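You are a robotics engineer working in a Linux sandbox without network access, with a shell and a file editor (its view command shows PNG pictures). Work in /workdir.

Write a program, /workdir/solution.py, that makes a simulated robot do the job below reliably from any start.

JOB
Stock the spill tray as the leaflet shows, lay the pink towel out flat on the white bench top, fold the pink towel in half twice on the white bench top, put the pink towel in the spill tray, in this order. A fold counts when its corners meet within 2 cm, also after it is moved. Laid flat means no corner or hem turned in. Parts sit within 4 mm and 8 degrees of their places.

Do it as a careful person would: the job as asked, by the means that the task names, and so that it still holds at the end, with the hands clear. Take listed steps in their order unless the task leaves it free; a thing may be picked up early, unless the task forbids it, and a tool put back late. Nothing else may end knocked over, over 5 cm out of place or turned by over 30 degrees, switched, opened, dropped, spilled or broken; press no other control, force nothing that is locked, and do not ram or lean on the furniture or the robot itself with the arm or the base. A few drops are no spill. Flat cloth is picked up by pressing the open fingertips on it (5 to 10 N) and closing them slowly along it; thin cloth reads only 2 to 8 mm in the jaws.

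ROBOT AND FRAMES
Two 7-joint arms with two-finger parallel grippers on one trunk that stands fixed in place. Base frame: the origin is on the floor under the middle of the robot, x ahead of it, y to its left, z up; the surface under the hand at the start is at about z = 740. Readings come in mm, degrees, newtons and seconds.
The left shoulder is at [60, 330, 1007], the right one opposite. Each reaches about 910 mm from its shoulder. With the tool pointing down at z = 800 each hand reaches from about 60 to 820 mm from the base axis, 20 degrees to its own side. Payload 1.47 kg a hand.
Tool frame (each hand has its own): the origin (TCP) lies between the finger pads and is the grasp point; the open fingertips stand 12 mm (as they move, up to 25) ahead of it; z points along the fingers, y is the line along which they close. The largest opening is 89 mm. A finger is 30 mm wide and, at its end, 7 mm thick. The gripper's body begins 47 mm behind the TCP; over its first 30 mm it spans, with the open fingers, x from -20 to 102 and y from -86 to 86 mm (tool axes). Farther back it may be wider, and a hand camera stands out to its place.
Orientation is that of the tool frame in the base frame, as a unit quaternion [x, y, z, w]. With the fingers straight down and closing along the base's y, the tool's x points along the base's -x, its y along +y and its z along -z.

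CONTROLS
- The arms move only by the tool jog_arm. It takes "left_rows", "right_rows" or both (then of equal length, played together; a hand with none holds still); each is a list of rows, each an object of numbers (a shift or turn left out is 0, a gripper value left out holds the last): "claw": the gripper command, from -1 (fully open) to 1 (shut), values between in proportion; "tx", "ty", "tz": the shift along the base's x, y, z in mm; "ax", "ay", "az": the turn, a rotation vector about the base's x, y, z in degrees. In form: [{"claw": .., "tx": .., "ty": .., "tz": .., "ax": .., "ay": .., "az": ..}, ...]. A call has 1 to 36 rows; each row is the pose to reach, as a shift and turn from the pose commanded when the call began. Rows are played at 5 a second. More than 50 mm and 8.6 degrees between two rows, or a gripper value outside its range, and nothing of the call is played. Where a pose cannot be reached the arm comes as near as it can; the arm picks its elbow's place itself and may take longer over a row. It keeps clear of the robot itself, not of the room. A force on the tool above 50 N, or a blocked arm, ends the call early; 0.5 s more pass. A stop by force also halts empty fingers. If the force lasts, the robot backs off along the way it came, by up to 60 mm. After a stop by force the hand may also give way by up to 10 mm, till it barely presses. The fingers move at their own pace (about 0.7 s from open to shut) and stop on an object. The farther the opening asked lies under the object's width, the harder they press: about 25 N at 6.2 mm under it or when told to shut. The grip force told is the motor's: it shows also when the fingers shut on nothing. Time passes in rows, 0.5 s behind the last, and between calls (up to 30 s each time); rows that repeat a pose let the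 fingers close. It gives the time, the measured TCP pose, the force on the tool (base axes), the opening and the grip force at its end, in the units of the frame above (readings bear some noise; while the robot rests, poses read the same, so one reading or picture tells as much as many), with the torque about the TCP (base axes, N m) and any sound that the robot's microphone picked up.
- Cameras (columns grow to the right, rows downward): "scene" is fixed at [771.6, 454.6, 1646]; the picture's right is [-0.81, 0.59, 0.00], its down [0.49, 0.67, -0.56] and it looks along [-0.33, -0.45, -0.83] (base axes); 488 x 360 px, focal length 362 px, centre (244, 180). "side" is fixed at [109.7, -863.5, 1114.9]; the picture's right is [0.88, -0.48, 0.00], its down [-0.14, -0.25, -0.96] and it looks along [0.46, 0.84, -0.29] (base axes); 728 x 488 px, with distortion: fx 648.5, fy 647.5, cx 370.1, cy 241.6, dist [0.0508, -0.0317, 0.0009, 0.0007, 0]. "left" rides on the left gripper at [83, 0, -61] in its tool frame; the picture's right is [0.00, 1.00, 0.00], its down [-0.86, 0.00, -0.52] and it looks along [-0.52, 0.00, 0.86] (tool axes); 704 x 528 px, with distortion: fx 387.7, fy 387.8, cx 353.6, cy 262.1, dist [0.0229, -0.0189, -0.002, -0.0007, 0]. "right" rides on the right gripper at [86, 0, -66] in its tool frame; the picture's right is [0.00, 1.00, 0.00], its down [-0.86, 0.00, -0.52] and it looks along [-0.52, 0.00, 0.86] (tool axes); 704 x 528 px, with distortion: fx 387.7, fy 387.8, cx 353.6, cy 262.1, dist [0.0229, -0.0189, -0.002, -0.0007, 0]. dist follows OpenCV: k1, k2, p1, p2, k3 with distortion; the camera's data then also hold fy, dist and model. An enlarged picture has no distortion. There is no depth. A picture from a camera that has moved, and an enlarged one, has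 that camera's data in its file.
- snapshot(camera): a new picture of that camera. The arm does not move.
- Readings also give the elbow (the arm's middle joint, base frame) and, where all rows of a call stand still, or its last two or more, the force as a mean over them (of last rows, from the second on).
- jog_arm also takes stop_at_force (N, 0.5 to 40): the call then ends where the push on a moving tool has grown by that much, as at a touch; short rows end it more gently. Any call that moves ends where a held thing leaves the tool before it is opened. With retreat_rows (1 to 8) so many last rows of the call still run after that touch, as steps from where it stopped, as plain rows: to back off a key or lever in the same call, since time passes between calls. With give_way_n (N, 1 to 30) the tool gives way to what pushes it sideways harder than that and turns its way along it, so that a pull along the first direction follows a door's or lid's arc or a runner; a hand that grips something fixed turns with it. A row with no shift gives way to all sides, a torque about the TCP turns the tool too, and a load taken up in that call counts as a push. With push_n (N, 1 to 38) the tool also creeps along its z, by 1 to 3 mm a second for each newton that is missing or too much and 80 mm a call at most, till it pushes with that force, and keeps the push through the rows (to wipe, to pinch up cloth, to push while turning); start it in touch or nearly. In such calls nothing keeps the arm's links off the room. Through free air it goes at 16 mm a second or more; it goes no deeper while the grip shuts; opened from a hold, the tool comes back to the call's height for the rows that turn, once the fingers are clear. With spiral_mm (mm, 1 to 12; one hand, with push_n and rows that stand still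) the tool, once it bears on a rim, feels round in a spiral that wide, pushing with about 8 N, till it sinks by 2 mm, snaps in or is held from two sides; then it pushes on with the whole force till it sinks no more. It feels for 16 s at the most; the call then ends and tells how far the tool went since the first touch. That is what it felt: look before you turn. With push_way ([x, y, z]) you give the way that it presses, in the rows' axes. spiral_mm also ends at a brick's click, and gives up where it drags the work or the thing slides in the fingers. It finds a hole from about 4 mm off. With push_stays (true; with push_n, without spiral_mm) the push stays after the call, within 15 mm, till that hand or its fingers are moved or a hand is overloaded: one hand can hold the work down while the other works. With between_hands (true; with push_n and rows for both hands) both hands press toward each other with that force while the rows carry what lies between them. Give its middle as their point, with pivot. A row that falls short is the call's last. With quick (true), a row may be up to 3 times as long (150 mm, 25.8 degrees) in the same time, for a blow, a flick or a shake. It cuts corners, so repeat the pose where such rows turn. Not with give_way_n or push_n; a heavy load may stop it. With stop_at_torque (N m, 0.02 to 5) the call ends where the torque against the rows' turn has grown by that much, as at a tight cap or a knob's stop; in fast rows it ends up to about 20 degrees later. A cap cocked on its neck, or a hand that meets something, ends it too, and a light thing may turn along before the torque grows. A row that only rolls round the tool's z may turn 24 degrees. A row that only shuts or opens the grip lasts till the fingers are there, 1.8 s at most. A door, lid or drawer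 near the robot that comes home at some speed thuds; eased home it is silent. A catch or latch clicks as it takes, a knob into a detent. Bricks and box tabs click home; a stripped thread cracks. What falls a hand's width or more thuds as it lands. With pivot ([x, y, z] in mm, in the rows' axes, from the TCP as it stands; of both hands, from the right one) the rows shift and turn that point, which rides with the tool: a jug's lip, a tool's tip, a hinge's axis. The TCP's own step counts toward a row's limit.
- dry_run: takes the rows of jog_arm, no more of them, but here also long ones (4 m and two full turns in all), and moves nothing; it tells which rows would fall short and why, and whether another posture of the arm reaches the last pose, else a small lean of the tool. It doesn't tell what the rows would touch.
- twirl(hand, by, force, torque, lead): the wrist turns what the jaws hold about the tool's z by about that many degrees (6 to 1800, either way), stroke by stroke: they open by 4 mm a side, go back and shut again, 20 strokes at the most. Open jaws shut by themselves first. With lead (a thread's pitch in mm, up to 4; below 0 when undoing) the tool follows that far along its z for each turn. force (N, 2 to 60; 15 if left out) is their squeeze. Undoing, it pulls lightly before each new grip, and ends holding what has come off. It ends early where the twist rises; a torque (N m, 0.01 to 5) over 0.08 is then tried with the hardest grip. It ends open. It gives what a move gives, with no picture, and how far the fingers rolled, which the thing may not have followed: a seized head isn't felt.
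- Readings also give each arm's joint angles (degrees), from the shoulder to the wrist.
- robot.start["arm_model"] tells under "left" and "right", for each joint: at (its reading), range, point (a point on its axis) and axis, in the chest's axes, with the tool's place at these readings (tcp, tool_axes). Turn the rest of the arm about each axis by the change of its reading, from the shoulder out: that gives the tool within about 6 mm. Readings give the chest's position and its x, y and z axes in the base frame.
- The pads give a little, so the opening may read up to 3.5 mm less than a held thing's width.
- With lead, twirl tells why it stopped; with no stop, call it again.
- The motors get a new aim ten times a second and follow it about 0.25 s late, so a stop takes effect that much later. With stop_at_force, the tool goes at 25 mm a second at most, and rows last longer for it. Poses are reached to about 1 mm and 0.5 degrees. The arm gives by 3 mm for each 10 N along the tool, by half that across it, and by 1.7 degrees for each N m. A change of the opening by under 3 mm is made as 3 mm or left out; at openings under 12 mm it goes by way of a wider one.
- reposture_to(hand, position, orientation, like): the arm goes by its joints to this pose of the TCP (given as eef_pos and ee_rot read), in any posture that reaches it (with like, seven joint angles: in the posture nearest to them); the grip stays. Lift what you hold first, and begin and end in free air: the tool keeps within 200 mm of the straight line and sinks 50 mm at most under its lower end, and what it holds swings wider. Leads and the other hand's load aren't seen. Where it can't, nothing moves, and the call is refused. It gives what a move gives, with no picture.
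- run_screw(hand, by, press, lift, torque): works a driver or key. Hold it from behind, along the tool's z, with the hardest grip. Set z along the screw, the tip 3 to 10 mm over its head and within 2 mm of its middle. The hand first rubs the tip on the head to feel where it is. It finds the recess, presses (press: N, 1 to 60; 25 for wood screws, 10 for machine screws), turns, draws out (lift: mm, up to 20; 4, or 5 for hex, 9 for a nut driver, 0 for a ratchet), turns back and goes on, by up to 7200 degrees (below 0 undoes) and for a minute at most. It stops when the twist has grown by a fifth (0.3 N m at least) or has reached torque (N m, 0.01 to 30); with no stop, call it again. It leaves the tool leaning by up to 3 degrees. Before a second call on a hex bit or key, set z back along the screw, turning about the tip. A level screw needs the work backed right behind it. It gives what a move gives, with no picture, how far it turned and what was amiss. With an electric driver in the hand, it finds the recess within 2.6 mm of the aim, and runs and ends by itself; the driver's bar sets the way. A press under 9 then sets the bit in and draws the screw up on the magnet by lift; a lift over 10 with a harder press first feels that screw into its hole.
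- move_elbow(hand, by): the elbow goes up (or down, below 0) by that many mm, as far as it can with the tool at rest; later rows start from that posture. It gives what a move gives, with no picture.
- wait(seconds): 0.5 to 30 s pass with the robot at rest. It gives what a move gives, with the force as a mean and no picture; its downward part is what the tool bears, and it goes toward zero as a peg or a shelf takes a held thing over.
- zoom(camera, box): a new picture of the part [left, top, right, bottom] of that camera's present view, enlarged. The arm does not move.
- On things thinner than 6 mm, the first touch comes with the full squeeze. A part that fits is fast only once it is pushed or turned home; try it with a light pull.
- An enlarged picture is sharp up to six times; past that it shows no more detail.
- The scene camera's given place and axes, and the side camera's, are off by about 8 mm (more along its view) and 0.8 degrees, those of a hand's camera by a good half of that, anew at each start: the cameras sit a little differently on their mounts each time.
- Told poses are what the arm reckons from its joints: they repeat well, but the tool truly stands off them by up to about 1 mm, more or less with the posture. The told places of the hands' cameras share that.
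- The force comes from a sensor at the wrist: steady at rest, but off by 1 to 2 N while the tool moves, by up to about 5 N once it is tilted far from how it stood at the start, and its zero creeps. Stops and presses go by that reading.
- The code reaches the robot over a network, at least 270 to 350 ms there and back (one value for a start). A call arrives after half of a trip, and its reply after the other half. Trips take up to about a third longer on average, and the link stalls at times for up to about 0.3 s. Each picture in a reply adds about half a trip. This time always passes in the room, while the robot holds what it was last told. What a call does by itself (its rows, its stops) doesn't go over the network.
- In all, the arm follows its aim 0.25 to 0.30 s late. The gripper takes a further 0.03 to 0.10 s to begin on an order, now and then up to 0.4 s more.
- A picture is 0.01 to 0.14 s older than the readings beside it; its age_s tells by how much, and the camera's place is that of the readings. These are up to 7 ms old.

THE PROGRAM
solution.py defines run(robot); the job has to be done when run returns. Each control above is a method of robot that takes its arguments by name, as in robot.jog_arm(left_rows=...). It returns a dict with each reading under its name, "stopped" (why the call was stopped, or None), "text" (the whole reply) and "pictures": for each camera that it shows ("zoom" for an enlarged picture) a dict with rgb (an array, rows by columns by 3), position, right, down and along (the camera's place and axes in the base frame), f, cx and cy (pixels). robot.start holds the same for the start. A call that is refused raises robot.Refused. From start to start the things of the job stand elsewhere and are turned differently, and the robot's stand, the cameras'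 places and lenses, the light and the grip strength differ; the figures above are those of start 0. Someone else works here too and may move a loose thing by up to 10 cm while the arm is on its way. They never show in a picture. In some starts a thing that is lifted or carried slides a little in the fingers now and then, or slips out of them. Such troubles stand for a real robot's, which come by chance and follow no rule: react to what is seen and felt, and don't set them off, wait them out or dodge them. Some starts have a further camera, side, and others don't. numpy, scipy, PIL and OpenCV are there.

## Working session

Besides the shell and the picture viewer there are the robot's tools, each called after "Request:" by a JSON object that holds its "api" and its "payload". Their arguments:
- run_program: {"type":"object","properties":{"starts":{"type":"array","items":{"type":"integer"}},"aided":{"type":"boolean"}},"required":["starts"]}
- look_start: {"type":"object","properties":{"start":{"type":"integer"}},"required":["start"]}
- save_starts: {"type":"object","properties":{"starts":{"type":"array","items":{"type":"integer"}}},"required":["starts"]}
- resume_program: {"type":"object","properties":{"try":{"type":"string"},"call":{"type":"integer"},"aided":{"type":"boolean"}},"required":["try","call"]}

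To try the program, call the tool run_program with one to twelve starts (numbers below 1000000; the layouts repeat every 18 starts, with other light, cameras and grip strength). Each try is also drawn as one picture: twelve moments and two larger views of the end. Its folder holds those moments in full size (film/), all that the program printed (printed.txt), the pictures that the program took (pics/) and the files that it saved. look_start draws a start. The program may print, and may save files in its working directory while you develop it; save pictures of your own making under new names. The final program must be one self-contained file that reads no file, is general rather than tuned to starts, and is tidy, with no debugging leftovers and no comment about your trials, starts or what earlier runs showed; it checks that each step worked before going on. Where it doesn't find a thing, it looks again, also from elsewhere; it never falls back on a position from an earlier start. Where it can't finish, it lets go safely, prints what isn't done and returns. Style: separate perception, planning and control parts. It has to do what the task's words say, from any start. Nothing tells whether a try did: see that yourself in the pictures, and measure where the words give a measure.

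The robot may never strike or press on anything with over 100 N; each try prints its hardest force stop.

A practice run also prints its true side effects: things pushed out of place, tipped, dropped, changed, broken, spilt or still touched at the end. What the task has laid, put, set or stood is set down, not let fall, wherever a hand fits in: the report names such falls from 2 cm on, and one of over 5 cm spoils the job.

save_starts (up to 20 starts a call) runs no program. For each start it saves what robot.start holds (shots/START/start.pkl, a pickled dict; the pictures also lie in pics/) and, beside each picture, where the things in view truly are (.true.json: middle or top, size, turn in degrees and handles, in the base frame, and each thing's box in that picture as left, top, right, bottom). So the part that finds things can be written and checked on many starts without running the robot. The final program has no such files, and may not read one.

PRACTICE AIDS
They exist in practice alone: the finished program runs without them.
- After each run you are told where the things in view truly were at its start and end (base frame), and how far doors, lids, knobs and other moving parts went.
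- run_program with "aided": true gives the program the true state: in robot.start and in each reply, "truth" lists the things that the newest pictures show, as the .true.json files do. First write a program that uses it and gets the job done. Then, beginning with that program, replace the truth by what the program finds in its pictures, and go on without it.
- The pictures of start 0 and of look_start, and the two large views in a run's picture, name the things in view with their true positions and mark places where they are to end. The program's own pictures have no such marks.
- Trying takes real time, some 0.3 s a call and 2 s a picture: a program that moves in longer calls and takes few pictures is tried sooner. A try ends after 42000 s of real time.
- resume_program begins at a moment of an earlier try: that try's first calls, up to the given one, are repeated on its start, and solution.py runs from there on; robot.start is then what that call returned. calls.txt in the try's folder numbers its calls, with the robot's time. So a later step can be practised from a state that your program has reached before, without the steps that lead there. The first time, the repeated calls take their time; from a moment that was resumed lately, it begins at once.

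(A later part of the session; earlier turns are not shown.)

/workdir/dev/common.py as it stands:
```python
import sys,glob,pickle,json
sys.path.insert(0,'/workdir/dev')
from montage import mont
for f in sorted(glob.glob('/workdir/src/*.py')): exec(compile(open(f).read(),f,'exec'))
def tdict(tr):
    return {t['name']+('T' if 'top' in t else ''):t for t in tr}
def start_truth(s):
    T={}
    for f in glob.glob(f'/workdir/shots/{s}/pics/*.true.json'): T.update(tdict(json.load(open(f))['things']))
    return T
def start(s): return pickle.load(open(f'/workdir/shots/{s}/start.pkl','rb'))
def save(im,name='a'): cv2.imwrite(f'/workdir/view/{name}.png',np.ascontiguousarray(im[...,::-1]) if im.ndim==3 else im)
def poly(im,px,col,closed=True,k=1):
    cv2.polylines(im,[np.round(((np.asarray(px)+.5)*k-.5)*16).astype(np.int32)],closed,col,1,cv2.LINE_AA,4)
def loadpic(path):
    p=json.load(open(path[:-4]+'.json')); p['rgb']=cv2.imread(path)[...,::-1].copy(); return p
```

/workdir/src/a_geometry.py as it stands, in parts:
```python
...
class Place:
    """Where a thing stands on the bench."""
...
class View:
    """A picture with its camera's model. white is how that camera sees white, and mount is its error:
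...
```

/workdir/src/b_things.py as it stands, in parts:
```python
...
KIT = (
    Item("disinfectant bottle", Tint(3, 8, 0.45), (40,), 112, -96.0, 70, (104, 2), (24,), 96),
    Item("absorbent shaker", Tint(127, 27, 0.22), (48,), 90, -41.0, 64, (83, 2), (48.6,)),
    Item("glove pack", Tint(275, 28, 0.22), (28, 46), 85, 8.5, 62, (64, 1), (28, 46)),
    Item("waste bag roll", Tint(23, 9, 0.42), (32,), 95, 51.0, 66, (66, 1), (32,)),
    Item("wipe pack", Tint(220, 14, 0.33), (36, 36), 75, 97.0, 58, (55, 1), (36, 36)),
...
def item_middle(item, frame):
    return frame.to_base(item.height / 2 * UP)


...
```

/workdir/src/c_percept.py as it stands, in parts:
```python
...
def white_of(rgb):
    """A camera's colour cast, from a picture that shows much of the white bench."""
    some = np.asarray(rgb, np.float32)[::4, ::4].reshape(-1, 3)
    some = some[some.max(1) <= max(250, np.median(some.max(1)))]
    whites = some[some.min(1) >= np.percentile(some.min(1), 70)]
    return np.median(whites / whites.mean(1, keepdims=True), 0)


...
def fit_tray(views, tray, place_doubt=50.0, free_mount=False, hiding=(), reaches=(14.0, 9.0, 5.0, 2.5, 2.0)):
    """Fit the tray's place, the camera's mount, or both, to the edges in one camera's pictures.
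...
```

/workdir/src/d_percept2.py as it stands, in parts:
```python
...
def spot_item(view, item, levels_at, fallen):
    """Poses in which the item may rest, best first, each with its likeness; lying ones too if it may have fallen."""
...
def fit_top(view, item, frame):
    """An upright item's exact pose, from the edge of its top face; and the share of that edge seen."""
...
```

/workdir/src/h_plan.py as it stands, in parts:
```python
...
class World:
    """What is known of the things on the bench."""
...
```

View /workdir/runs/133_start116/film.png

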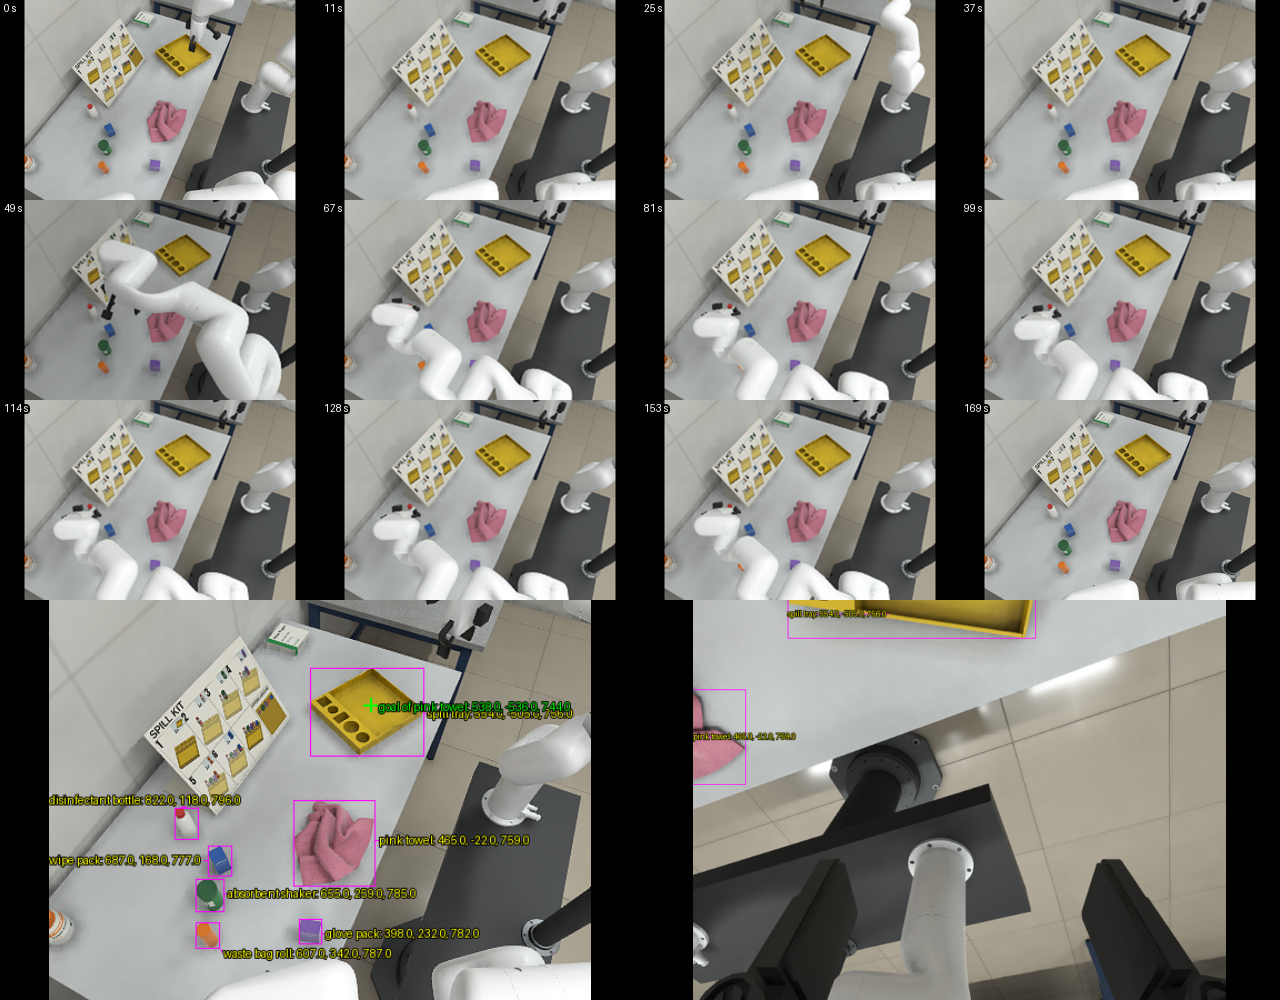

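```bash
cd /workdir && sed -n 36,52p runs/133_start116/calls.txt | cut -c1-200; cat runs/133_start116/pics/040_left.json; echo; python3 - <<'E'
import cv2, numpy as np
ims=[cv2.imread(f'runs/133_start116/pics/{n}_left.png') for n in ('040','042')]
cv2.imwrite('/tmp/a.png',np.hstack(ims))
E
cat dev/b86.py; cat dev/mkstacks.py; cat dev/st.py
```

```text
36 67.5 s snapshot
37 69.9 s jog_arm
38 70.4 s snapshot
39 72.0 s jog_arm
40 74.6 s jog_arm
41 74.9 s snapshot
42 76.6 s jog_arm
43 77.0 s snapshot
44 78.8 s jog_arm
45 80.5 s jog_arm
46 80.9 s snapshot
47 82.6 s jog_arm
48 83.0 s snapshot
49 85.2 s jog_arm
50 87.7 s jog_arm
51 88.1 s snapshot
52 90.6 s jog_arm
{"position": [737.3, 268.8, 919.0], "right": [0.867, 0.4982, -0.009], "down": [0.2159, -0.3594, 0.9078], "along": [0.4491, -0.7891, -0.4191], "f": 387.7, "cx": 353.6, "cy": 262.1, "fy": 387.8, "dist": [0.0229, -0.0189, -0.002, -0.0007, 0], "model": "radial", "age_s": 0.121}
exec(open('/workdir/dev/st.py').read())
R='/workdir/runs/132_start86/pics/'; wh={c:white_of(loadpic(R+n)['rgb']) for c,n in(('right','008_right.png'),('scene','006_scene.png'))}
tray=Place(np.array([505.,-258]),-137); w=World(tray,Place(np.array([800.,-150]),-90),278)
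cal=[View(loadpic(R+n+'_right.png'),wh['right']) for n in('011','013','017','020')]; _,mount,sh=fit_tray(cal,tray,free_mount=True); it=KIT[0]; true=resting(it,np.array([364,-84.]),np.eye(3)); ims=[]
for n in('063_right','076_right','080_right','083_right','084_scene','087_right'):
    c=n[4:]; v=View(loadpic(R+n+'.png'),wh[c],mount if c=='right' else None); res=spot_item(v,it,w.levels_at,True)[:3]
    print(n,[(round(s,2),item_middle(it,f).round().tolist(),round(fit_top(v,it,f)[1],2)) for s,f in res],'true: overlap',max([overlap(silhouette(v,true.to_base(item_solid(it,True))),b) for b in blobs(v,it)]+[0]),'edge',edge_share(v,[true.to_base(item_body(it))],1.5))
    im=v.rgb.copy(); m=tint_mask(v,it.tint); im2=im.copy(); im2[m]=(0,255,0); p=v.project(item_middle(it,true)); r=75/v.pixel_size(true.pos); k=130/r
    print('   hsv cap',np.median(colours(v)[1][covered_by(v,[true.to_base(item_solid(it,True))])],0).round(2).tolist() if v.shows(p) else '')
    ims.append(np.vstack([cv2.warpAffine(x,np.array([[k,0,130-k*p[0]],[0,k,130-k*p[1]]]),(260,260)) for x in(im,im2)])[...,::-1])
cv2.imwrite('/workdir/view/a.png',mont(ims,6))
vs=[View(loadpic(R+n+'.png'),wh[n[4:]],mount if n[4:]=='right' else None) for n in('080_right','083_right','084_scene')]; print(agreed_pose(vs,it,w.levels_at,True).pos,agreed_pose(vs[:1],KIT[2],w.levels_at,True))
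"""mkstacks.py runs: collect the close views into stacks/<run>_<id>.pkl"""
exec(open('/workdir/dev/common.py').read())
import os; os.makedirs('/workdir/stacks',exist_ok=True)
for run in sorted(r for p in sys.argv[1:] for r in glob.glob('/workdir/runs/'+p)):
    if not os.path.exists(run+'/data.pkl'): continue
    S={}
    for e in pickle.load(open(run+'/data.pkl','rb')):
        if 'kind' in e: S.setdefault(e['stack'],[]).append(e)
    for k,es in S.items():
        t=[t for e in es for t in e['truth'] if t['name']=='pink towel']
        if not t or not es[0]['order']: continue
        d={a:es[0][a] for a in('kind','xy','out','way','outline','cycle','hand')}; d['true']=np.array(t[-1]['own_corners'])[es[0]['order']]
        d['things']={t['name']:t for e in es for t in e['truth'] if 'centre' in t}
        d['views']=[(e['pic'],e['white'],e['mount'],e['reading']) for e in es]
        pickle.dump(d,open('/workdir/stacks/%s_%s_%02d_%s.pkl'%(run.split('/')[-1][:3],run.split('start')[1],k,d['kind']),'wb'))
exec(open('/workdir/dev/common.py').read())
np.set_printoptions(precision=1,suppress=True,linewidth=170)
def stacks(*pats): return sorted(f for p in pats for f in glob.glob('/workdir/stacks/'+p+'.pkl'))
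def load(f):
    d=pickle.load(open(f,'rb')); d['name']=f.split('/')[-1][:-4]; h=d['hand']
    d['views']=[View(p,w,m,Pose.from_axes(np.array(r[h+'_eef_pos']),Rotation.from_quat(r[h+'_ee_rot']).as_matrix(),0),89.) for p,w,m,r in d['views']]; return d
def marked(v,pts,size=330,more=(),crop=0.7,centre=None):
    im=v.rgb[...,::-1].copy(); h,w=im.shape[:2]; c=v.project(np.mean(pts,0) if centre is None else centre); r=50*crop/v.pixel_size(pts[0]); k=size/(2*r)
    M=np.array([[-k,0,size/2+k*c[0]],[0,-k,size/2+k*c[1]]]); im=cv2.warpAffine(im,M,(size,size),flags=cv2.INTER_AREA)
    for j,p in enumerate(v.project(pts)@M[:,:2].T+M[:,2]):
        p=tuple(int(x) for x in p); cv2.circle(im,p,2,(255,0,0),-1); cv2.putText(im,str(j+1),(p[0]+5,p[1]),0,0.45,(255,0,0),1)
    for p in more: cv2.circle(im,tuple(int(x) for x in v.project(p)@M[:,:2].T+M[:,2]),6,(0,255,0),1)
    return im
if __name__=='__main__' and len(sys.argv)>1 and sys.argv[0].endswith('st.py'):
    ims=[]
    for f in stacks(*sys.argv[1:]):
        d=load(f); print(d['name'],d['views'][0].rgb.shape,(d['true']-d['true'][0]).tolist()); ims+=[marked(v,d['true'],400) for v in d['views']]
    cv2.imwrite('/workdir/view/a.png',mont(ims,5))
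```

View /tmp/a.png

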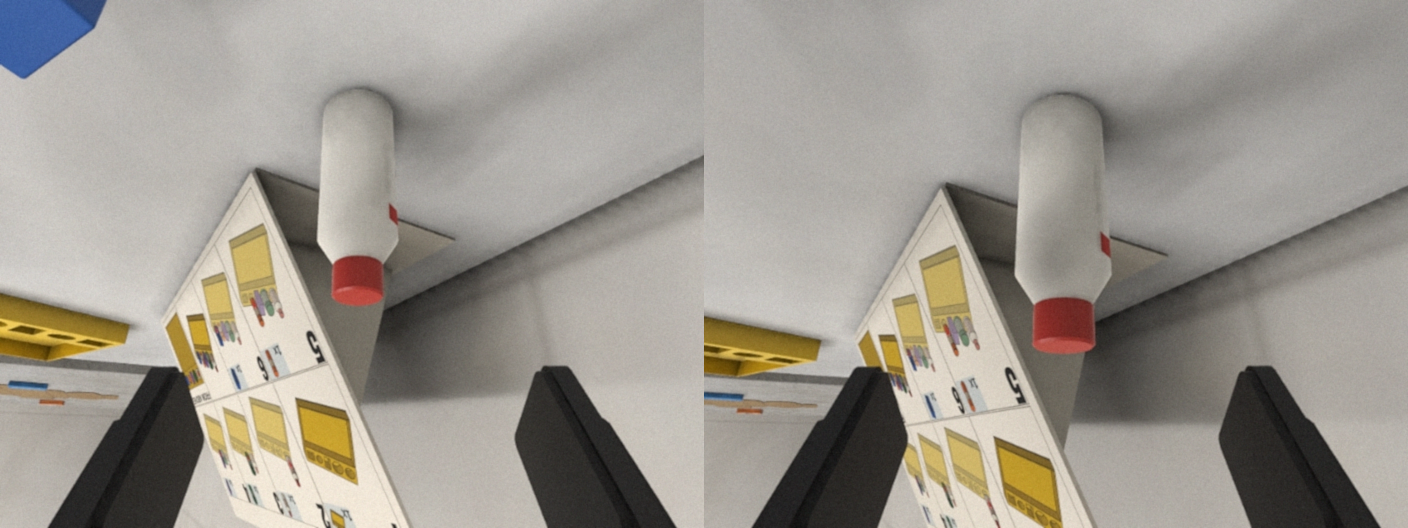

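```bash
cd /workdir && sed -n 1,200p src/d_percept2.py
```

```text
# ======================================================================================
# Perception: the leaflet, the bench's edge and the items
# ======================================================================================

def spot_leaflet(views, tray):
    """The leaflet's place, from the pattern of its eight yellow pictures, or None."""
    centres = np.array(LEAFLET_PICTURES)
    inked = (centres[:, None] + [[0, 0], [-22, -3], [22, 3], [4, 14], [-4, -14]]).reshape(-1, 2)
    blank = (centres[:, None] + [[-50.5, 0], [50.5, 0], [-50.5, 25], [50.5, -25], [0, 72], [0, -44]]).reshape(-1, 2)
    spots = on_leaflet(np.vstack([inked, blank]))
    weights = np.append(np.full(len(inked), 1 / len(inked)), np.full(len(blank), -1 / len(blank)))
    images = [cv2.blur((tint_mask(view, Tint(46, 10, 0.25)) & ~covered_by(view, [tray_solid(tray, 25)]))
                       .astype(np.float32), (3, 3)) for view in views]

    def best_of(xs, ys, yaws):
        places = np.stack(np.meshgrid(xs, ys), -1).reshape(-1, 2)
        best = (-np.inf, None)
        for yaw in yaws:
            points = Place(np.zeros(2), yaw).to_base(spots) + at_height(places, 0.0)[:, None]
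            scores = sum(sample(image, view.project(points)) @ weights for view, image in zip(views, images))
            if scores.max() > best[0]:
                best = (scores.max(), Place(places[scores.argmax()], yaw))
        return best

    _, rough = best_of(np.arange(560, 1050, 16.0), np.arange(-650, 450, 16.0), np.arange(-130, -49, 8.0))
    near = np.arange(-24, 25, 4.0)
    score, place = best_of(rough.xy[0] + near, rough.xy[1] + near, rough.yaw + np.arange(-8, 9, 2.0))
    return place if score > 0.5 else None


def spot_front_edge(views, tray):
    """The x of the bench's front edge: the first long straight edge met on the way toward the robot, or None."""
    grid = LevelMap((120, -500), (460, 420), 2.0)
    steps = []
    for view in views:
        rgb, hsv = colours(view)
        usable = ~cv2.dilate((hsv[..., 1] * hsv[..., 2] > 0.15).astype(np.uint8), np.ones((7, 7))).astype(bool)
        usable &= ~finger_mask(view) & ~covered_by(view, [tray_solid(tray, 25)])
        seen = grid.resample(view, usable, BENCH_Z) > 0.99
        flat = grid.resample(view, rgb, BENCH_Z)
        step = np.abs(flat[:, 4:] - flat[:, :-4]).max(-1)
        steps.append(np.where(seen[:, 4:] & seen[:, :-4], step, np.nan))
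    steps = np.concatenate(steps)
    counts = np.isfinite(steps).sum(0)
    strength = np.array([np.nanpercentile(column, 35) if count > 100 else 0.0
                         for column, count in zip(steps.T, counts)])
    peaks = np.flatnonzero((strength > 9) & (strength == ndimage.maximum_filter1d(strength, 9)))
    return float(grid.to_xy([peaks[-1] + 2, 0])[0]) if len(peaks) else None


def overlap(first, second):
    """Shared area over joint area of two convex outlines."""
    shared = cv2.intersectConvexConvex(first.astype(np.float32), second.astype(np.float32))[0]
    return max(shared, 0.0) / max(area_of(first) + area_of(second) - shared, 1e-6)


def middle_of(outline):
    moments = cv2.moments(np.asarray(outline, np.float32))
    return np.array([moments["m10"], moments["m01"]]) / max(moments["m00"], 1e-6)


def blobs(view, item):
    """Convex outlines of the patches of an item's colour; patches that a label parts are also given joined."""
    mask = cv2.dilate(tint_mask(view, item.tint).astype(np.uint8), np.ones((3, 3))) * tint_mask(view, item.tint.faded)
    outlines = [hull_of(contour[:, 0]) for contour in cv2.findContours(mask, cv2.RETR_EXTERNAL,
                                                                      cv2.CHAIN_APPROX_SIMPLE)[0]]
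    outlines = sorted((o for o in outlines if area_of(o) > 12), key=area_of, reverse=True)[:10]
    joined = [hull_of(np.vstack(pair)) for pair in itertools.combinations(outlines, 2)
              if area_of(hull_of(np.vstack(pair))) < 3.5 * sum(map(area_of, pair))]
    return outlines + joined


def edge_share(view, solids, slack):
    """How much of these solids' outlines runs within so many millimetres of an edge in the picture, from 0 to 1."""
    pixels, ways = map(np.concatenate, zip(*(along_outline(silhouette(view, solid), 3.0) for solid in solids)))
    reach = max(2.0, round(slack / view.pixel_size(solids[0].mean(0))))
    steps = np.arange(-reach - 1.5, reach + 1.6)
    profile = sample(colours(view)[0], pixels[:, None] + steps[None, :, None] * across(ways.T).T[:, None])
    change = np.linalg.norm(profile[:, 3:] - profile[:, :-3], axis=2).max(1)
    seen = view.shows(pixels, reach + 2)
    return float(np.clip(change[seen] / 8 - 0.5, 0, 1).sum() / max(seen.sum(), 0.7 * len(seen)))


def coloured_parts(item, axes, level):
    """What may show an item's colour. Where it stands in the well, the yellow light may leave only its top."""
    tinted = item_solid(item, tinted=True)
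    return [tinted, tinted[tinted[:, 2] == item.height]] if level == TRAY_FLOOR and axes[2, 2] > 0.9 else [tinted]


def likeness(view, item, frame, part, blob):
    """How well this part of the item in this pose explains a patch of its colour, from 0 to 1."""
    score = overlap(silhouette(view, frame.to_base(part)), blob)
    if score < 0.4 or part[:, 2].min() == 0:
        return score
    return score * min(0.55 + 0.55 * edge_share(view, [frame.to_base(item_body(item))], 1.5), 1.0)


def mark_contrast(view, item, frame):
    """Above 0 where the item's mark lies at the end where this pose has it, on the side that faces the camera."""
    corners = cross_section(item.size)
    side = max((corners + np.roll(corners, 1, 0)) / 2, key=lambda xy: unit(xy) @ frame.to_local(view.position)[:2])

    def level(height):
        patch = [[at_height(side + aside * across(unit(side)), height + up) for aside in range(-5, 6)]
                 for up in range(-4, 5)]
        return sample(colours(view)[1], view.project(frame.to_base(patch)))[..., item.mark[1]].mean()
    return level(item.height - item.mark[0]) - level(item.mark[0])


def end_for_end(item, frame):
    return Frame(frame.to_base(item.height * UP), turn3(180 * UP) @ frame.axes)


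def as_before(view, item, frame, before):
    """A lying item's pose with its top where it was before, unless its mark clearly shows otherwise."""
    if before is None or frame.axes[:, 2] @ before.axes[:, 2] > -0.9 or item.tinted_from:
        return frame
    return frame if mark_contrast(view, item, frame) > 0.12 else end_for_end(item, frame)


def attitudes(item, fallen):
    upright = [turn3(yaw * UP) for yaw in ([0.0] if item.is_round else np.arange(0.0, 180.0, 10.0))]
    lying = [turn3(yaw * UP) @ turn3([0.0, 90.0, 0.0]) @ turn3(roll * UP)
             for yaw in np.arange(0.0, 360.0 if item.tinted_from else 180.0, 6.0)
             for roll in ([0.0] if len(set(item.size)) == 1 else [0.0, 90.0])]
    return upright + lying if fallen else upright


def spot_item(view, item, levels_at, fallen):
    """Poses in which the item may rest, best first, each with its likeness; lying ones too if it may have fallen."""
    tinted = item_solid(item, tinted=True)
    found = []
    for blob in blobs(view, item):
        middle = middle_of(blob)
        rough = view.on_level(middle, BENCH_Z + tinted[:, 2].mean())
        if not 0.1 < area_of(blob) * view.pixel_size(rough) ** 2 / (item.tinted_size[0] * np.ptp(tinted[:, 2])) < 5:
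            continue
        tries = []
        for level, axes in itertools.product(levels_at(rough[:2]), attitudes(item, fallen)):
            for part in coloured_parts(item, axes, level):
                frame = resting(item, rough[:2], axes, level)
                z = frame.to_base(part)[:, 2].mean()
                for _ in range(2):
                    drawn = middle_of(silhouette(view, frame.to_base(part)))
                    frame = replace(frame, pos=frame.pos + view.on_level(middle, z) - view.on_level(drawn, z))
                tries.append((likeness(view, item, frame, part, blob) - (0.0 if frame.is_upright else 0.05), frame))
        if tries:
            score, frame = max(tries, key=lambda entry: entry[0])
            if not frame.is_upright and not item.tinted_from and mark_contrast(view, item, frame) < 0:
                frame = end_for_end(item, frame)
            found.append((score, frame))
    return sorted(found, key=lambda entry: -entry[0])


def agreed_pose(views, item, levels_at, fallen):
    """The item's pose on which most of these pictures agree, or None."""
    votes = [[(score ** 3 * (1.0 if view.hand_pose else 0.5), frame) for lying in {False, fallen}
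              for score, frame in spot_item(view, item, levels_at, lying)[:3] if score > 0.55] for view in views]

    def support(vote):
        own, frame = vote
        return own + sum(max([weight for weight, other in of_view if other.is_upright == frame.is_upright
                              and norm(other.pos - frame.pos) < 40], default=0.0) for of_view in votes)
    return max(itertools.chain(*votes), key=support, default=(0.0, None))[1]


def spot_in_hand(view, item, held):
    """Where a held item now sits in the tool frame: it may have slid down, or swung between the pads."""
    hand = view.hand_pose
    parts = [item_body(item), at_height(cross_section(item.tinted_size), item.height)]
    patches, tinted = blobs(view, item), tint_mask(view, item.tint)

    def moved(slide, swing):
        turn = turn3([0.0, swing, 0.0])
        return Frame(turn @ (held.pos - slide * hand.axes[2]), turn @ held.axes)

    def edges(frame):
        return edge_share(view, [hand.carrying(frame).to_base(part) for part in parts], 2.0)

    def colour(frame):
        solid = hand.carrying(frame).to_base(item_solid(item, tinted=True))
        if item.tinted_from:
            inside = tinted[covered_by(view, [solid])]
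            return (inside.sum() + 0.8 * 2000) / (inside.size + 2000)
        drawn = hull_of(np.minimum(silhouette(view, solid), view.rgb.shape[1::-1]))
        return max([0.0] + [overlap(drawn, patch) for patch in patches])

    def best_of(swings):
        frames = [moved(slide, swing) for slide in np.arange(0.0, 47.0, 2.0) for swing in swings]
        return max(frames, key=lambda frame: edges(frame) + colour(frame))

    slid = best_of([0.0])
    if edges(slid) > 0.6:
        return slid
    swung = best_of(np.arange(-60.0, 61.0, 6.0))
    return swung if edges(swung) > edges(slid) + 0.15 else slid
```

```bash
cd /workdir && sed -n 200,250p src/d_percept2.py; grep -n "def grasps" -A62 src/h_plan.py; cat dev/common.py
```

```text
def fit_outline(view, image, solid_at, guess, doubt):
    """Fit the numbers that place a convex solid to the edges in an image of the view.

    Returns them, and the share of the solid's outline that was seen where it should be.
    """
    guess = values = np.array(guess, float)
    steps = 0.1 * np.eye(len(guess))

    def misses(numbers):
        return np.append(outside_by(silhouette(view, solid_at(numbers)), edge), (numbers - guess) / doubt)

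    def slopes(numbers):
        return np.array([(misses(numbers + step) - misses(numbers - step)) / 0.2 for step in steps]).T

    for reach in (9.0, 6.0, 4.0, 2.5):
        pixels, ways = along_outline(silhouette(view, solid_at(values)), 2.0)
        normals = -across(ways.T).T
        offsets, good = find_edges(image, pixels, normals, reach, 3.0)
        good &= clear_pixels(view, pixels, reach + 2)
        if good.sum() < 12:
            return guess, 0.0
        edge = (pixels + offsets[:, None] * normals)[good]
        values = least_squares(misses, values, slopes, loss="cauchy", f_scale=reach / 4, max_nfev=15).x
    return values, float((np.abs(misses(values)[:len(edge)]) < 1.5).sum() / len(pixels))


def fit_top(view, item, frame):
    """An upright item's exact pose, from the edge of its top face; and the share of that edge seen."""
    def face(numbers):
        outline = cross_section(np.add(item.tinted_size, numbers[3]))
        return Place(numbers[:2], numbers[2]).to_base(at_height(outline, frame.pos[2] + item.height))

    image = np.dstack([tint_strength(view, item.tint), 0.4 * brightness(view)])
    values, share = fit_outline(view, image, face, [*frame.pos[:2], frame.yaw, 0.0],
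                                np.array([50.0, 50.0, 0.01 if item.is_round else 50.0, 1.0]))
    return Frame(at_height(values, frame.pos[2]), turn3(values[2] * UP)), share if abs(values[3]) < 3.0 else 0.0


def is_seated(view, item, pocket):
    """Whether the picture shows the item's top where it is when the item stands in its pocket."""
    face = pocket.to_base(at_height(cross_section(item.tinted_size), item.height))
    top = covered_by(view, [face])
    tinted = tint_mask(view, item.tint.faded)
    return bool(view.shows(view.project(face)).all() and tinted[top].mean() > 0.55
                and edge_share(view, [face], 3.0) > 0.6)
241:def grasps(world, hand, item, frame, for_pocket=False, count=None):
242-    """Ways for a hand to take an item, best first, among all or the first so many kinds of hold;
243-    for the pocket, only those from straight above that fit it."""
244-    hard = Obstacles(world.solids(but=[item], towel=False))
245-    soft = Obstacles(world.solids(but=[item]))
246-    if frame.is_upright:
247-        holds = upright_holds(item, frame, (0,) if for_pocket else LEANS)
248-    else:
249-        holds = [] if for_pocket else lying_holds(item, frame)
250-    found = []
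251-    for pos, yaw, lean, width, cost in holds[:count]:
252-        pose = Pose(pos, wound(hand, pos, yaw), lean)
253-        grasp = Grasp(hand, pose, width, pose.relative(frame))
254-        if for_pocket and width != item.size[-1] or any(map(grasp.is_like, world.failed_grasps)):
255-            continue
256-        if not all(can_take(hand, p) for p in (pose, pose.shifted(60 * UP), grasp.backed_off(LOOK_BACK))):
257-            continue
258-        swept = np.array([grasp.backed_off(d).to_base(hand_points(grasp.opening)) for d in (0, 30, 70, LOOK_BACK)])
259-        gap = hard.gap(swept)
260-        if gap > 4:
261-            cost += 2 * max(25 - gap, 0) + max(10 - soft.gap(swept), 0) + abs(pose.yaw - middle_yaw(hand, pos)) / 40
262-            found.append(replace(grasp, cost=cost))
263-    return sorted(found, key=lambda grasp: grasp.cost)
264-
265-
266-def pocket_pose(world, item):
267-    """The right hand's pose with the item seated: fingers across the rack, camera where it has most room."""
268-    pos = world.pocket(item).to_base(item.grip_height * UP)
269-    obstacles = Obstacles(world.solids(but=[item], towel=False, tray=False))
270-    options = []
271-    for turn in (180.0, 0.0):
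272-        pose = Pose(pos, wound("right", pos, world.tray.yaw + turn))
273-        if can_take("right", pose):
274-            options.append((obstacles.gap(pose.to_base(hand_points(item.size[-1] + 16))), pose))
275-    if not options:
276-        raise Trouble(f"the pocket of the {item.name} is out of reach")
277-    return max(options, key=lambda option: min(option[0], 7.0))[1]
278-
279-
280-def righting(grasp):
281-    """The turn that sets the held item upright; None if the hand cannot lean that far."""
282-    turn = turn_onto(grasp.pose.carrying(grasp.held).axes[:, 2], UP)
283-    return turn if (turn @ grasp.pose.axes)[2, 2] < -0.62 else None
284-
285-
286-def is_handy(world, item, frame):
287-    """Whether an upright item can be taken for its pocket, or a lying one to be set upright."""
288-    if frame.is_upright:
289-        return bool(grasps(world, "right", item, frame, for_pocket=True))
290-    options = [grasp for hand in HANDS for grasp in grasps(world, hand, item, frame, count=2)]
291-    return any(righting(grasp) is not None and grasp.cost < 45 for grasp in options)
292-
293-
294-def relay_pose(world, item, grasp):
295-    """The pose that sets the held item down: upright if the hand can do that, or else as it is in a better place,
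296-    or else where it was."""
297-    axes, turn = grasp.pose.carrying(grasp.held).axes, righting(grasp)
298-    upright = [] if turn is None else setting_down(world, item, grasp, turn @ axes)
299-    return next(itertools.chain(upright, setting_down(world, item, grasp, axes)), grasp.pose)
300-
301-
302-def setting_down(world, item, grasp, axes):
303-    """Poses that set the held item down free on the bench, tilted as these axes are, where it is handy; best first."""
import sys,glob,pickle,json
sys.path.insert(0,'/workdir/dev')
from montage import mont
for f in sorted(glob.glob('/workdir/src/*.py')): exec(compile(open(f).read(),f,'exec'))
def tdict(tr):
    return {t['name']+('T' if 'top' in t else ''):t for t in tr}
def start_truth(s):
    T={}
    for f in glob.glob(f'/workdir/shots/{s}/pics/*.true.json'): T.update(tdict(json.load(open(f))['things']))
    return T
def start(s): return pickle.load(open(f'/workdir/shots/{s}/start.pkl','rb'))
def save(im,name='a'): cv2.imwrite(f'/workdir/view/{name}.png',np.ascontiguousarray(im[...,::-1]) if im.ndim==3 else im)
def poly(im,px,col,closed=True,k=1):
    cv2.polylines(im,[np.round(((np.asarray(px)+.5)*k-.5)*16).astype(np.int32)],closed,col,1,cv2.LINE_AA,4)
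def loadpic(path):
    p=json.load(open(path[:-4]+'.json')); p['rgb']=cv2.imread(path)[...,::-1].copy(); return p
```

```bash
cd /workdir && export OMP_NUM_THREADS=1 OPENBLAS_NUM_THREADS=1; cat > dev/b116.py <<'E'
exec(open('/workdir/dev/st.py').read())
R='/workdir/runs/133_start116/pics/'; wh={c:white_of(loadpic(R+n)['rgb']) for c,n in(('right','009_right.png'),('left','026_left.png'))}
tray=Place(np.array([554.,-505]),-27); w=World(tray,Place(np.array([850.,-150]),-90),378)
cal=[View(loadpic(R+n+'_right.png'),wh['right']) for n in('012','014','018','021')]; tray,mount,sh=fit_tray(cal,tray,free_mount=True); print(tray,mount,sh)
cal=[View(loadpic(R+n+'_left.png'),wh['left']) for n in('026','029')]; _,lm,sh=fit_tray(cal,tray,place_doubt=0.0,free_mount=True); print(lm,sh)
it=KIT[0]
for n in ('033','035','040','042','046','048','052','054'):
    v=View(loadpic(R+n+'_left.png'),wh['left'],lm); res=spot_item(v,it,w.levels_at,True)[:2]
    print(n,v.position,[(round(s,2),item_middle(it,f).round().tolist(),fit_top(v,it,f)[0].pos.round(1).tolist(),round(fit_top(v,it,f)[1],2)) for s,f in res])
E
python3 dev/b116.py
```

```text
Place(xy=array([ 554. , -506.4]), yaw=np.float64(-26.85325795162733)) [ 0.2 -0.4 -0.4 -2.   0.8 -1.2] 0.956386292834891
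[ 0.4  0.1  0.1 -4.4 -2.6  4.9] 1.0
033 [ 536.5  256.3 1191.1] [(0.95, [823.0, 118.0, 796.0], [822.4, 118.2, 740.0], 0.91)]
035 [ 537.   547.5 1190.6] []
040 [735.1 263.7 914.6] [(0.97, [822.0, 115.0, 796.0], [821.2, 116.3, 740.0], 0.91), (0.49, [816.0, 134.0, 796.0], [809.9, 136.0, 740.0], 0.38)]
042 [744.8 245.  887.2] [(0.94, [824.0, 113.0, 796.0], [823.3, 113.6, 740.0], 0.0), (0.47, [813.0, 137.0, 796.0], [811.9, 136.0, 740.0], 0.33)]
046 [735.3 259.8 916.9] [(0.94, [825.0, 114.0, 796.0], [823.8, 114.3, 740.0], 0.94), (0.49, [818.0, 131.0, 796.0], [811.9, 134.4, 740.0], 0.38)]
048 [746.6 244.4 886.3] [(0.96, [823.0, 114.0, 796.0], [821.9, 114.2, 740.0], 0.0), (0.47, [813.0, 138.0, 796.0], [814.7, 136.5, 740.0], 0.0)]
052 [733.7 259.  912.6] [(0.97, [823.0, 115.0, 796.0], [821.7, 116.0, 740.0], 0.92), (0.48, [816.0, 133.0, 796.0], [809.9, 135.8, 740.0], 0.4)]
054 [743.7 242.9 885.4] [(0.89, [826.0, 109.0, 796.0], [828.4, 106.4, 740.0], 0.83), (0.47, [815.0, 135.0, 796.0], [819.7, 136.1, 740.0], 0.0)]
```

```bash
cd /workdir && cat src/f_corners.py; grep -n "class View" -A40 src/c_percept.py src/a_geometry.py | cut -d- -f3- | head -60; grep -n "def side_facing" -A8 src/e_cloth.py; grep -n "failed_grasps" src/*.py; grep -n "def is_like" -A5 src/h_plan.py; grep -n "CAMERA_IN_TOOL =" src/*.py; ls runs/133_start115/pics | grep png | tail -48 | tr '\n' ' '
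```

```text
# ======================================================================================
# Perception: the corners of the folded towel
#
# The hem of each layer shows as two thin edges, one over the other. A corner is a spot where, in close views
# from all sides at once, such edges come in along two legs and end.
# ======================================================================================

CELL = 0.5
SECTORS = 36
HEM = np.array([-2.4, 2.4])
LEG_STEPS = np.array([1.0, 2.5, 4.0, 6.0, 8.0, 10.0])
CORNER_WEIGHTS = {"votes": 7.9, "near_edges": 36.8, "far_edges": 4.0, "weaker_leg": 19.1, "upright_edge": 16.8,
                  "in_sight": -22.3, "first_on_floor": 3.9, "apart": -0.07, "same": -15.3}
LEAST_CORNER_SCORE = 11.7


def leg_filter(degrees, length=10.0):
    """A filter for an edge that leaves a spot in this direction and does not go on behind it."""
    span = np.arange(-length - CELL, length + 2 * CELL, CELL)
    along, aside = np.moveaxis(np.stack(np.meshgrid(span, span), -1) @ turn2(degrees), -1, 0)
    line = np.exp(-0.5 * (aside / 0.45) ** 2)
    ahead, behind = line * ((along > 0.3) & (along < length)), line * ((along < -1.5) & (along > -6))
    return (ahead / ahead.sum() - 0.6 * behind / behind.sum()).astype(np.float32)


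def thin_edges(rgb, pixel_size):
    """How surely each pixel lies on a thin edge, and twice the angle of the slope there, as a vector."""
    image = cv2.transform(np.log(rgb.astype(np.float32) + 12), 1.5 * np.eye(3) - 0.5 / 3)
    image = cv2.GaussianBlur(image, (0, 0), 0.25 / pixel_size)
    dx, dy = (cv2.Sobel(image, -1, *order, scale=1 / (8 * pixel_size)) for order in ((1, 0), (0, 1)))
    doubled = cv2.GaussianBlur(np.dstack([(dx * dx - dy * dy).mean(2), (2 * dx * dy).mean(2)]), (0, 0), 0.3 / pixel_size)
    disc = cv2.getStructuringElement(cv2.MORPH_ELLIPSE, (int(2.5 / pixel_size) | 1,) * 2)
    slope = cv2.morphologyEx(np.sqrt(np.linalg.norm(doubled, axis=2)), cv2.MORPH_TOPHAT, disc)
    return slope ** 2 / (slope ** 2 + 0.02 ** 2), doubled


class EdgeMap:
    """The towel's thin edges in a close view of a point, by their direction, in cells of one size.
    What the hidden pixels show does not count."""

    def __init__(self, view, point, hidden):
        self.view, self.point = view, point
        size = np.round(np.array(view.rgb.shape[1::-1]) * view.pixel_size(point) / CELL).astype(int)
        self.scale = size / view.rgb.shape[1::-1]
        edges = thin_edges(cv2.resize(view.rgb, 2 * size, interpolation=cv2.INTER_AREA), CELL / 2)
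        strength, doubled, cloth, hidden = (cv2.resize(image, size, interpolation=cv2.INTER_AREA)
                                            for image in (*edges, towel_mask(view), hidden.astype(np.uint8)))
        self.hidden = np.pad(hidden[1:-1, 1:-1] > 0, 1, constant_values=True)
        self.may_be_cloth = self.hidden | (cv2.dilate(cloth, np.ones((9, 9))) > 0)
        strength *= cv2.dilate(cloth, np.ones((21, 21))) * ~self.hidden
        angle = np.arctan2(doubled[..., 1], doubled[..., 0])
        self.edges = np.array([cv2.dilate(strength * np.exp(-7 * (1 + np.cos(angle - way))), np.ones((3, 3)))
                               for way in np.arange(SECTORS, dtype=np.float32) * 4 * np.pi / SECTORS])

    def cells(self, points):
        return np.round((self.view.project(points) + 0.5) * self.scale - 0.5).astype(np.int32)

    def index(self, points):
        cells = self.cells(points)
        return np.ravel_multi_index((cells[..., 1], cells[..., 0]), self.hidden.shape, mode="clip")

    def sector(self, ways):
        seen = self.view.project(self.point + ways) - self.view.project(self.point)
        return np.round(np.arctan2(seen[..., 1], seen[..., 0]) / (2 * np.pi) * SECTORS).astype(int) % SECTORS

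    def along(self, points, ways):
        """How surely edges run these ways at these points."""
        return self.edges.reshape(SECTORS, -1)[self.sector(ways), self.index(points)]

    def legs_at(self, points, ways):
        """How surely a hem leaves each of these points in each of these ways."""
        legs = np.dstack([cv2.filter2D(edges, -1, leg_filter(360 * k / SECTORS)) for k, edges in enumerate(self.edges)])
        hems = sum(legs.reshape(-1, SECTORS)[self.index(points + z * UP)] for z in HEM) / len(HEM)
        return hems.take(self.sector(ways), 1)

    def marks_of(self, hems):
        """Below which height each cell is hidden by the layers with these hems, and which cells the hems take up."""
        heights, taken = np.where(self.hidden, np.inf, 0.0), np.zeros(self.hidden.shape, np.uint8)
        for hem, z in itertools.product(hems, HEM):
            corner = hem[len(hem) // 2]
            layer = self.cells(np.vstack([hem, hem[0] + hem[-1] - corner]) + z * UP)
            heights = np.maximum(heights, cv2.fillPoly(np.zeros_like(heights), [layer], corner[2]))
            cv2.polylines(taken, [layer[:-1]], False, 1, 5)
        return heights, taken > 0


class CornerFinder:
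    """Finds corners of the towel that lie on a level about a spot and jut out these two ways."""

    def __init__(self, maps, spot, outwards):
        self.maps, self.floor = maps, spot[2] + TOWEL_LAYER / 2
        self.ways = np.array([[at_height(level * (turn2(yaw) @ -outward), up) for yaw in range(-20, 21, 10)
                               for level, up in map(heading, range(-60, 61, 15))] for outward in outwards])
        steps = np.mgrid[-48:24, -48:24, 3:44].reshape(3, -1).T
        points = spot + steps[steps.sum(1) % 2 == 0] @ np.vstack([at_height(outwards, 0.0), UP])
        for edge_map in maps:
            if unit(edge_map.view.position - edge_map.point)[2] > 0.85:
                points = points[edge_map.may_be_cloth.flat[edge_map.index(points)]]
        self.points, self.legs, self.votes = self.candidates(np.vstack([points, spot]))
        normals = np.cross(self.legs[:, 0], self.legs[:, 1])
        normals /= np.linalg.norm(normals, axis=1, keepdims=True)
        uprights = self.points[:, None] + normals[:, None] * np.array([[-1.0], [0.0], [1.0]])
        self.upright_edge = np.mean([edge_map.along(uprights, normals[:, None]) for edge_map in maps], (0, 2))
        # By view, candidate, leg, lower or upper edge, and step along the leg.
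        legs = self.legs[:, :, None, None]
        hems = (self.points[:, None] + normals[:, None] * HEM[:, None])[:, None, :, None] + legs * LEG_STEPS[:, None]
        self.hem_cells = [edge_map.index(hems) for edge_map in maps]
        self.hem_edges = np.array([edge_map.along(hems, legs) for edge_map in maps])

    def candidates(self, points, count=1500):
        """The points that two hems most surely leave, with the ways of those and the votes for them."""
        votes = sum(edge_map.legs_at(points, self.ways) for edge_map in self.maps) / len(self.maps)
        votes -= 0.03 * np.abs(self.ways[..., 2])
        votes[points[:, 2, None, None] + LEG_STEPS[-1] * self.ways[..., 2] < self.floor - 1] = -1
        total = np.sort(votes.max(2), 1) @ [0.7, 0.3]
        order = np.argsort(-total)
        on_floor = points[order, 2] == self.floor
        best = np.append(order[~on_floor][:count], order[on_floor][:count // 3])
        return points[best], self.ways[[0, 1], votes[best].argmax(2)], total[best]

    def hem_through(self, index):
        """The hem on both sides of a candidate, followed step by step."""
        sides = []
        for way, ways in zip(self.legs[index], self.ways):
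            side = [self.points[index] + 8 * way]
            for _ in range(6):
                ahead = side[-1] + ways[:, None, None] * np.arange(2, 13, 2)[:, None] + HEM[:, None, None] * UP
                edges = np.mean([edge_map.along(ahead, ways[:, None, None]) for edge_map in self.maps], (0, 2, 3))
                way = ways[np.argmax(edges + 0.25 * ways @ way)]
                side.append(side[-1] + 8 * way)
            sides.append(side)
        return np.array(sides[0][::-1] + [self.points[index]] + sides[1])

    def evidence(self, found):
        """What speaks for and against each candidate's being a further corner beside those found."""
        hems = [self.hem_through(index) for index in found]
        heights, taken = (np.array([marks.flat[cells] for marks, cells in zip(kind, self.hem_cells)])
                          for kind in zip(*(edge_map.marks_of(hems) for edge_map in self.maps)))
        in_sight = (heights < self.points[:, 2, None, None, None] + 1.5) & ~taken
        edges = (self.hem_edges * in_sight).mean((0, 3))
        offsets = self.points[:, None] - self.points[found]
        return {"votes": self.votes, "near_edges": edges[..., :3].mean((1, 2)), "far_edges": edges[..., 3:].mean((1, 2)),
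                "weaker_leg": edges.mean(2).min(1), "upright_edge": self.upright_edge,
                "in_sight": in_sight[..., :3].mean((0, 2, 3, 4)),
                "first_on_floor": (self.points[:, 2] == self.floor) * (self.points[found, 2] > self.floor + 1).all(),
                "apart": np.linalg.norm(offsets[..., :2], axis=2).min(1) if found else 0 * self.votes,
                "same": np.exp(-(offsets ** 2).sum(2) / 4.5 ** 2).max(1, initial=0)}

    def find(self, count):
        """So many corners, and the score of each."""
        found, scores = [], []
        for _ in range(count):
            score = sum(CORNER_WEIGHTS[name] * value for name, value in self.evidence(found).items())
            found.append(int(score.argmax()))
            scores.append(score.max())
        return self.points[found], np.array(scores)


def hidden_in_well(view, tray, standing):
    """The pixels that cannot show the inside of the tray's well, for its rim and what stands in its rack."""
    opening = tray.to_base(at_height(rectangle(WELL_SIZE, WELL_CENTRE), TRAY_TOP))
    return ~covered_by(view, [opening]) | covered_by(
        view, [at_height(solid, np.maximum(solid[:, 2], TRAY_TOP)) for solid in standing])
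src/a_geometry.py:180:class View:
    """A picture with its camera's model. white is how that camera sees white, and mount is its error:
    a turn and a shift in its own axes."""

    def __init__(self, picture, white, mount=None, hand_pose=None, opening=None):
        self.rgb = np.ascontiguousarray(picture["rgb"], np.uint8)
        self.white, self.hand_pose, self.opening = white, hand_pose, opening
        self.told_axes = Rotation.from_matrix(
            np.array([picture["right"], picture["down"], picture["along"]], float).T).as_matrix()
        self.told_position = np.array(picture["position"], float)
        self.matrix = np.array([[picture["f"], 0, picture["cx"] - 0.5],
                                [0, picture.get("fy", picture["f"]), picture["cy"] - 0.5], [0, 0, 1.0]])
        self.distortion = np.array(picture.get("dist", np.zeros(5)), float)
        self.set_mount(np.zeros(6) if mount is None else mount)

    def set_mount(self, mount):
        self.mount = np.array(mount, float)
        self.axes = self.told_axes @ turn3(mount[:3])
        self.position = self.told_position + self.told_axes @ mount[3:]

    def project(self, points):
        """Pixels of base points; points behind or far beside the camera land far outside the picture."""
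        local = (np.asarray(points, float) - self.position) @ self.axes
        depth = np.maximum(local[..., 2], 1e-3)
        x, y = np.clip(local[..., 0] / depth, -20, 20), np.clip(local[..., 1] / depth, -20, 20)
        k1, k2, p1, p2, k3 = self.distortion
        r2 = np.minimum(x * x + y * y, 2.0)
        radial = 1 + r2 * (k1 + r2 * (k2 + r2 * k3))
        u = x * radial + 2 * p1 * x * y + p2 * (r2 + 2 * x * x)
        v = y * radial + 2 * p2 * x * y + p1 * (r2 + 2 * y * y)
        return np.stack([u, v], -1) * np.diag(self.matrix)[:2] + self.matrix[:2, 2]

    def rays(self, pixels):
        pixels = np.asarray(pixels, float)
        flat = cv2.undistortPoints(pixels.reshape(-1, 1, 2), self.matrix, self.distortion).reshape(pixels.shape)
        return at_height(flat, 1.0) @ self.axes.T

    def on_level(self, pixels, z):
        """Where the rays through these pixels meet the height z."""
        rays = self.rays(pixels)
        return self.position + rays * ((z - self.position[2]) / np.minimum(rays[..., 2:], -1e-6))
87:    def side_facing(self, way):
88-        """The corners, beginning with the ends of the side that faces that way."""
89-        turns = [np.roll(self.corners(), -k, 0) for k in range(4)]
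90-        return max(turns, key=lambda corners: unit(corners[0] + corners[1] - corners[2] - corners[3]) @ way)
91-
92-    def straight_side(self, way, spare=45.0):
93-        """The ends of the side that faces that way, on the line of its middle part: raised corners seem to jut out."""
94-        first, last = self.side_facing(way)[:2]
95-        axes, length = np.array([unit(last - first), across(unit(last - first))]), norm(last - first)
src/h_plan.py:25:    failed_grasps: list = field(default_factory=list)
src/h_plan.py:254:        if for_pocket and width != item.size[-1] or any(map(grasp.is_like, world.failed_grasps)):
src/q_stock.py:112:            self.world.failed_grasps.append(grasp)
202:    def is_like(self, other):
203-        return (self.hand == other.hand and norm(self.pose.pos - other.pose.pos) < 30
204-                and turn_between(self.pose, other.pose) < 20)
205-
206-    def pose_for(self, frame, near_yaw):
207-        """The hand's pose that brings the held item to this pose."""
src/h_plan.py:11:CAMERA_IN_TOOL = np.array([85.0, 0.0, -63.0])
352_right.png 364_left.png 365_right.png 367_left.png 368_right.png 379_left.png 384_left.png 385_right.png 390_left.png 391_right.png 404_left.png 407_right.png 410_right.png 411_zoom.png 413_right.png 414_zoom.png 416_right.png 417_zoom.png 419_right.png 421_right.png 422_zoom.png 425_right.png 426_zoom.png 428_right.png 429_zoom.png 431_right.png 432_zoom.png 434_right.png 435_zoom.png 439_right.png 452_right.png 454_right.png 457_right.png 458_zoom.png 460_right.png 461_zoom.png 463_right.png 464_zoom.png 466_right.png 467_zoom.png 469_right.png 470_zoom.png 472_right.png 473_zoom.png 475_right.png 476_zoom.png 479_right.png 480_right.png 
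```

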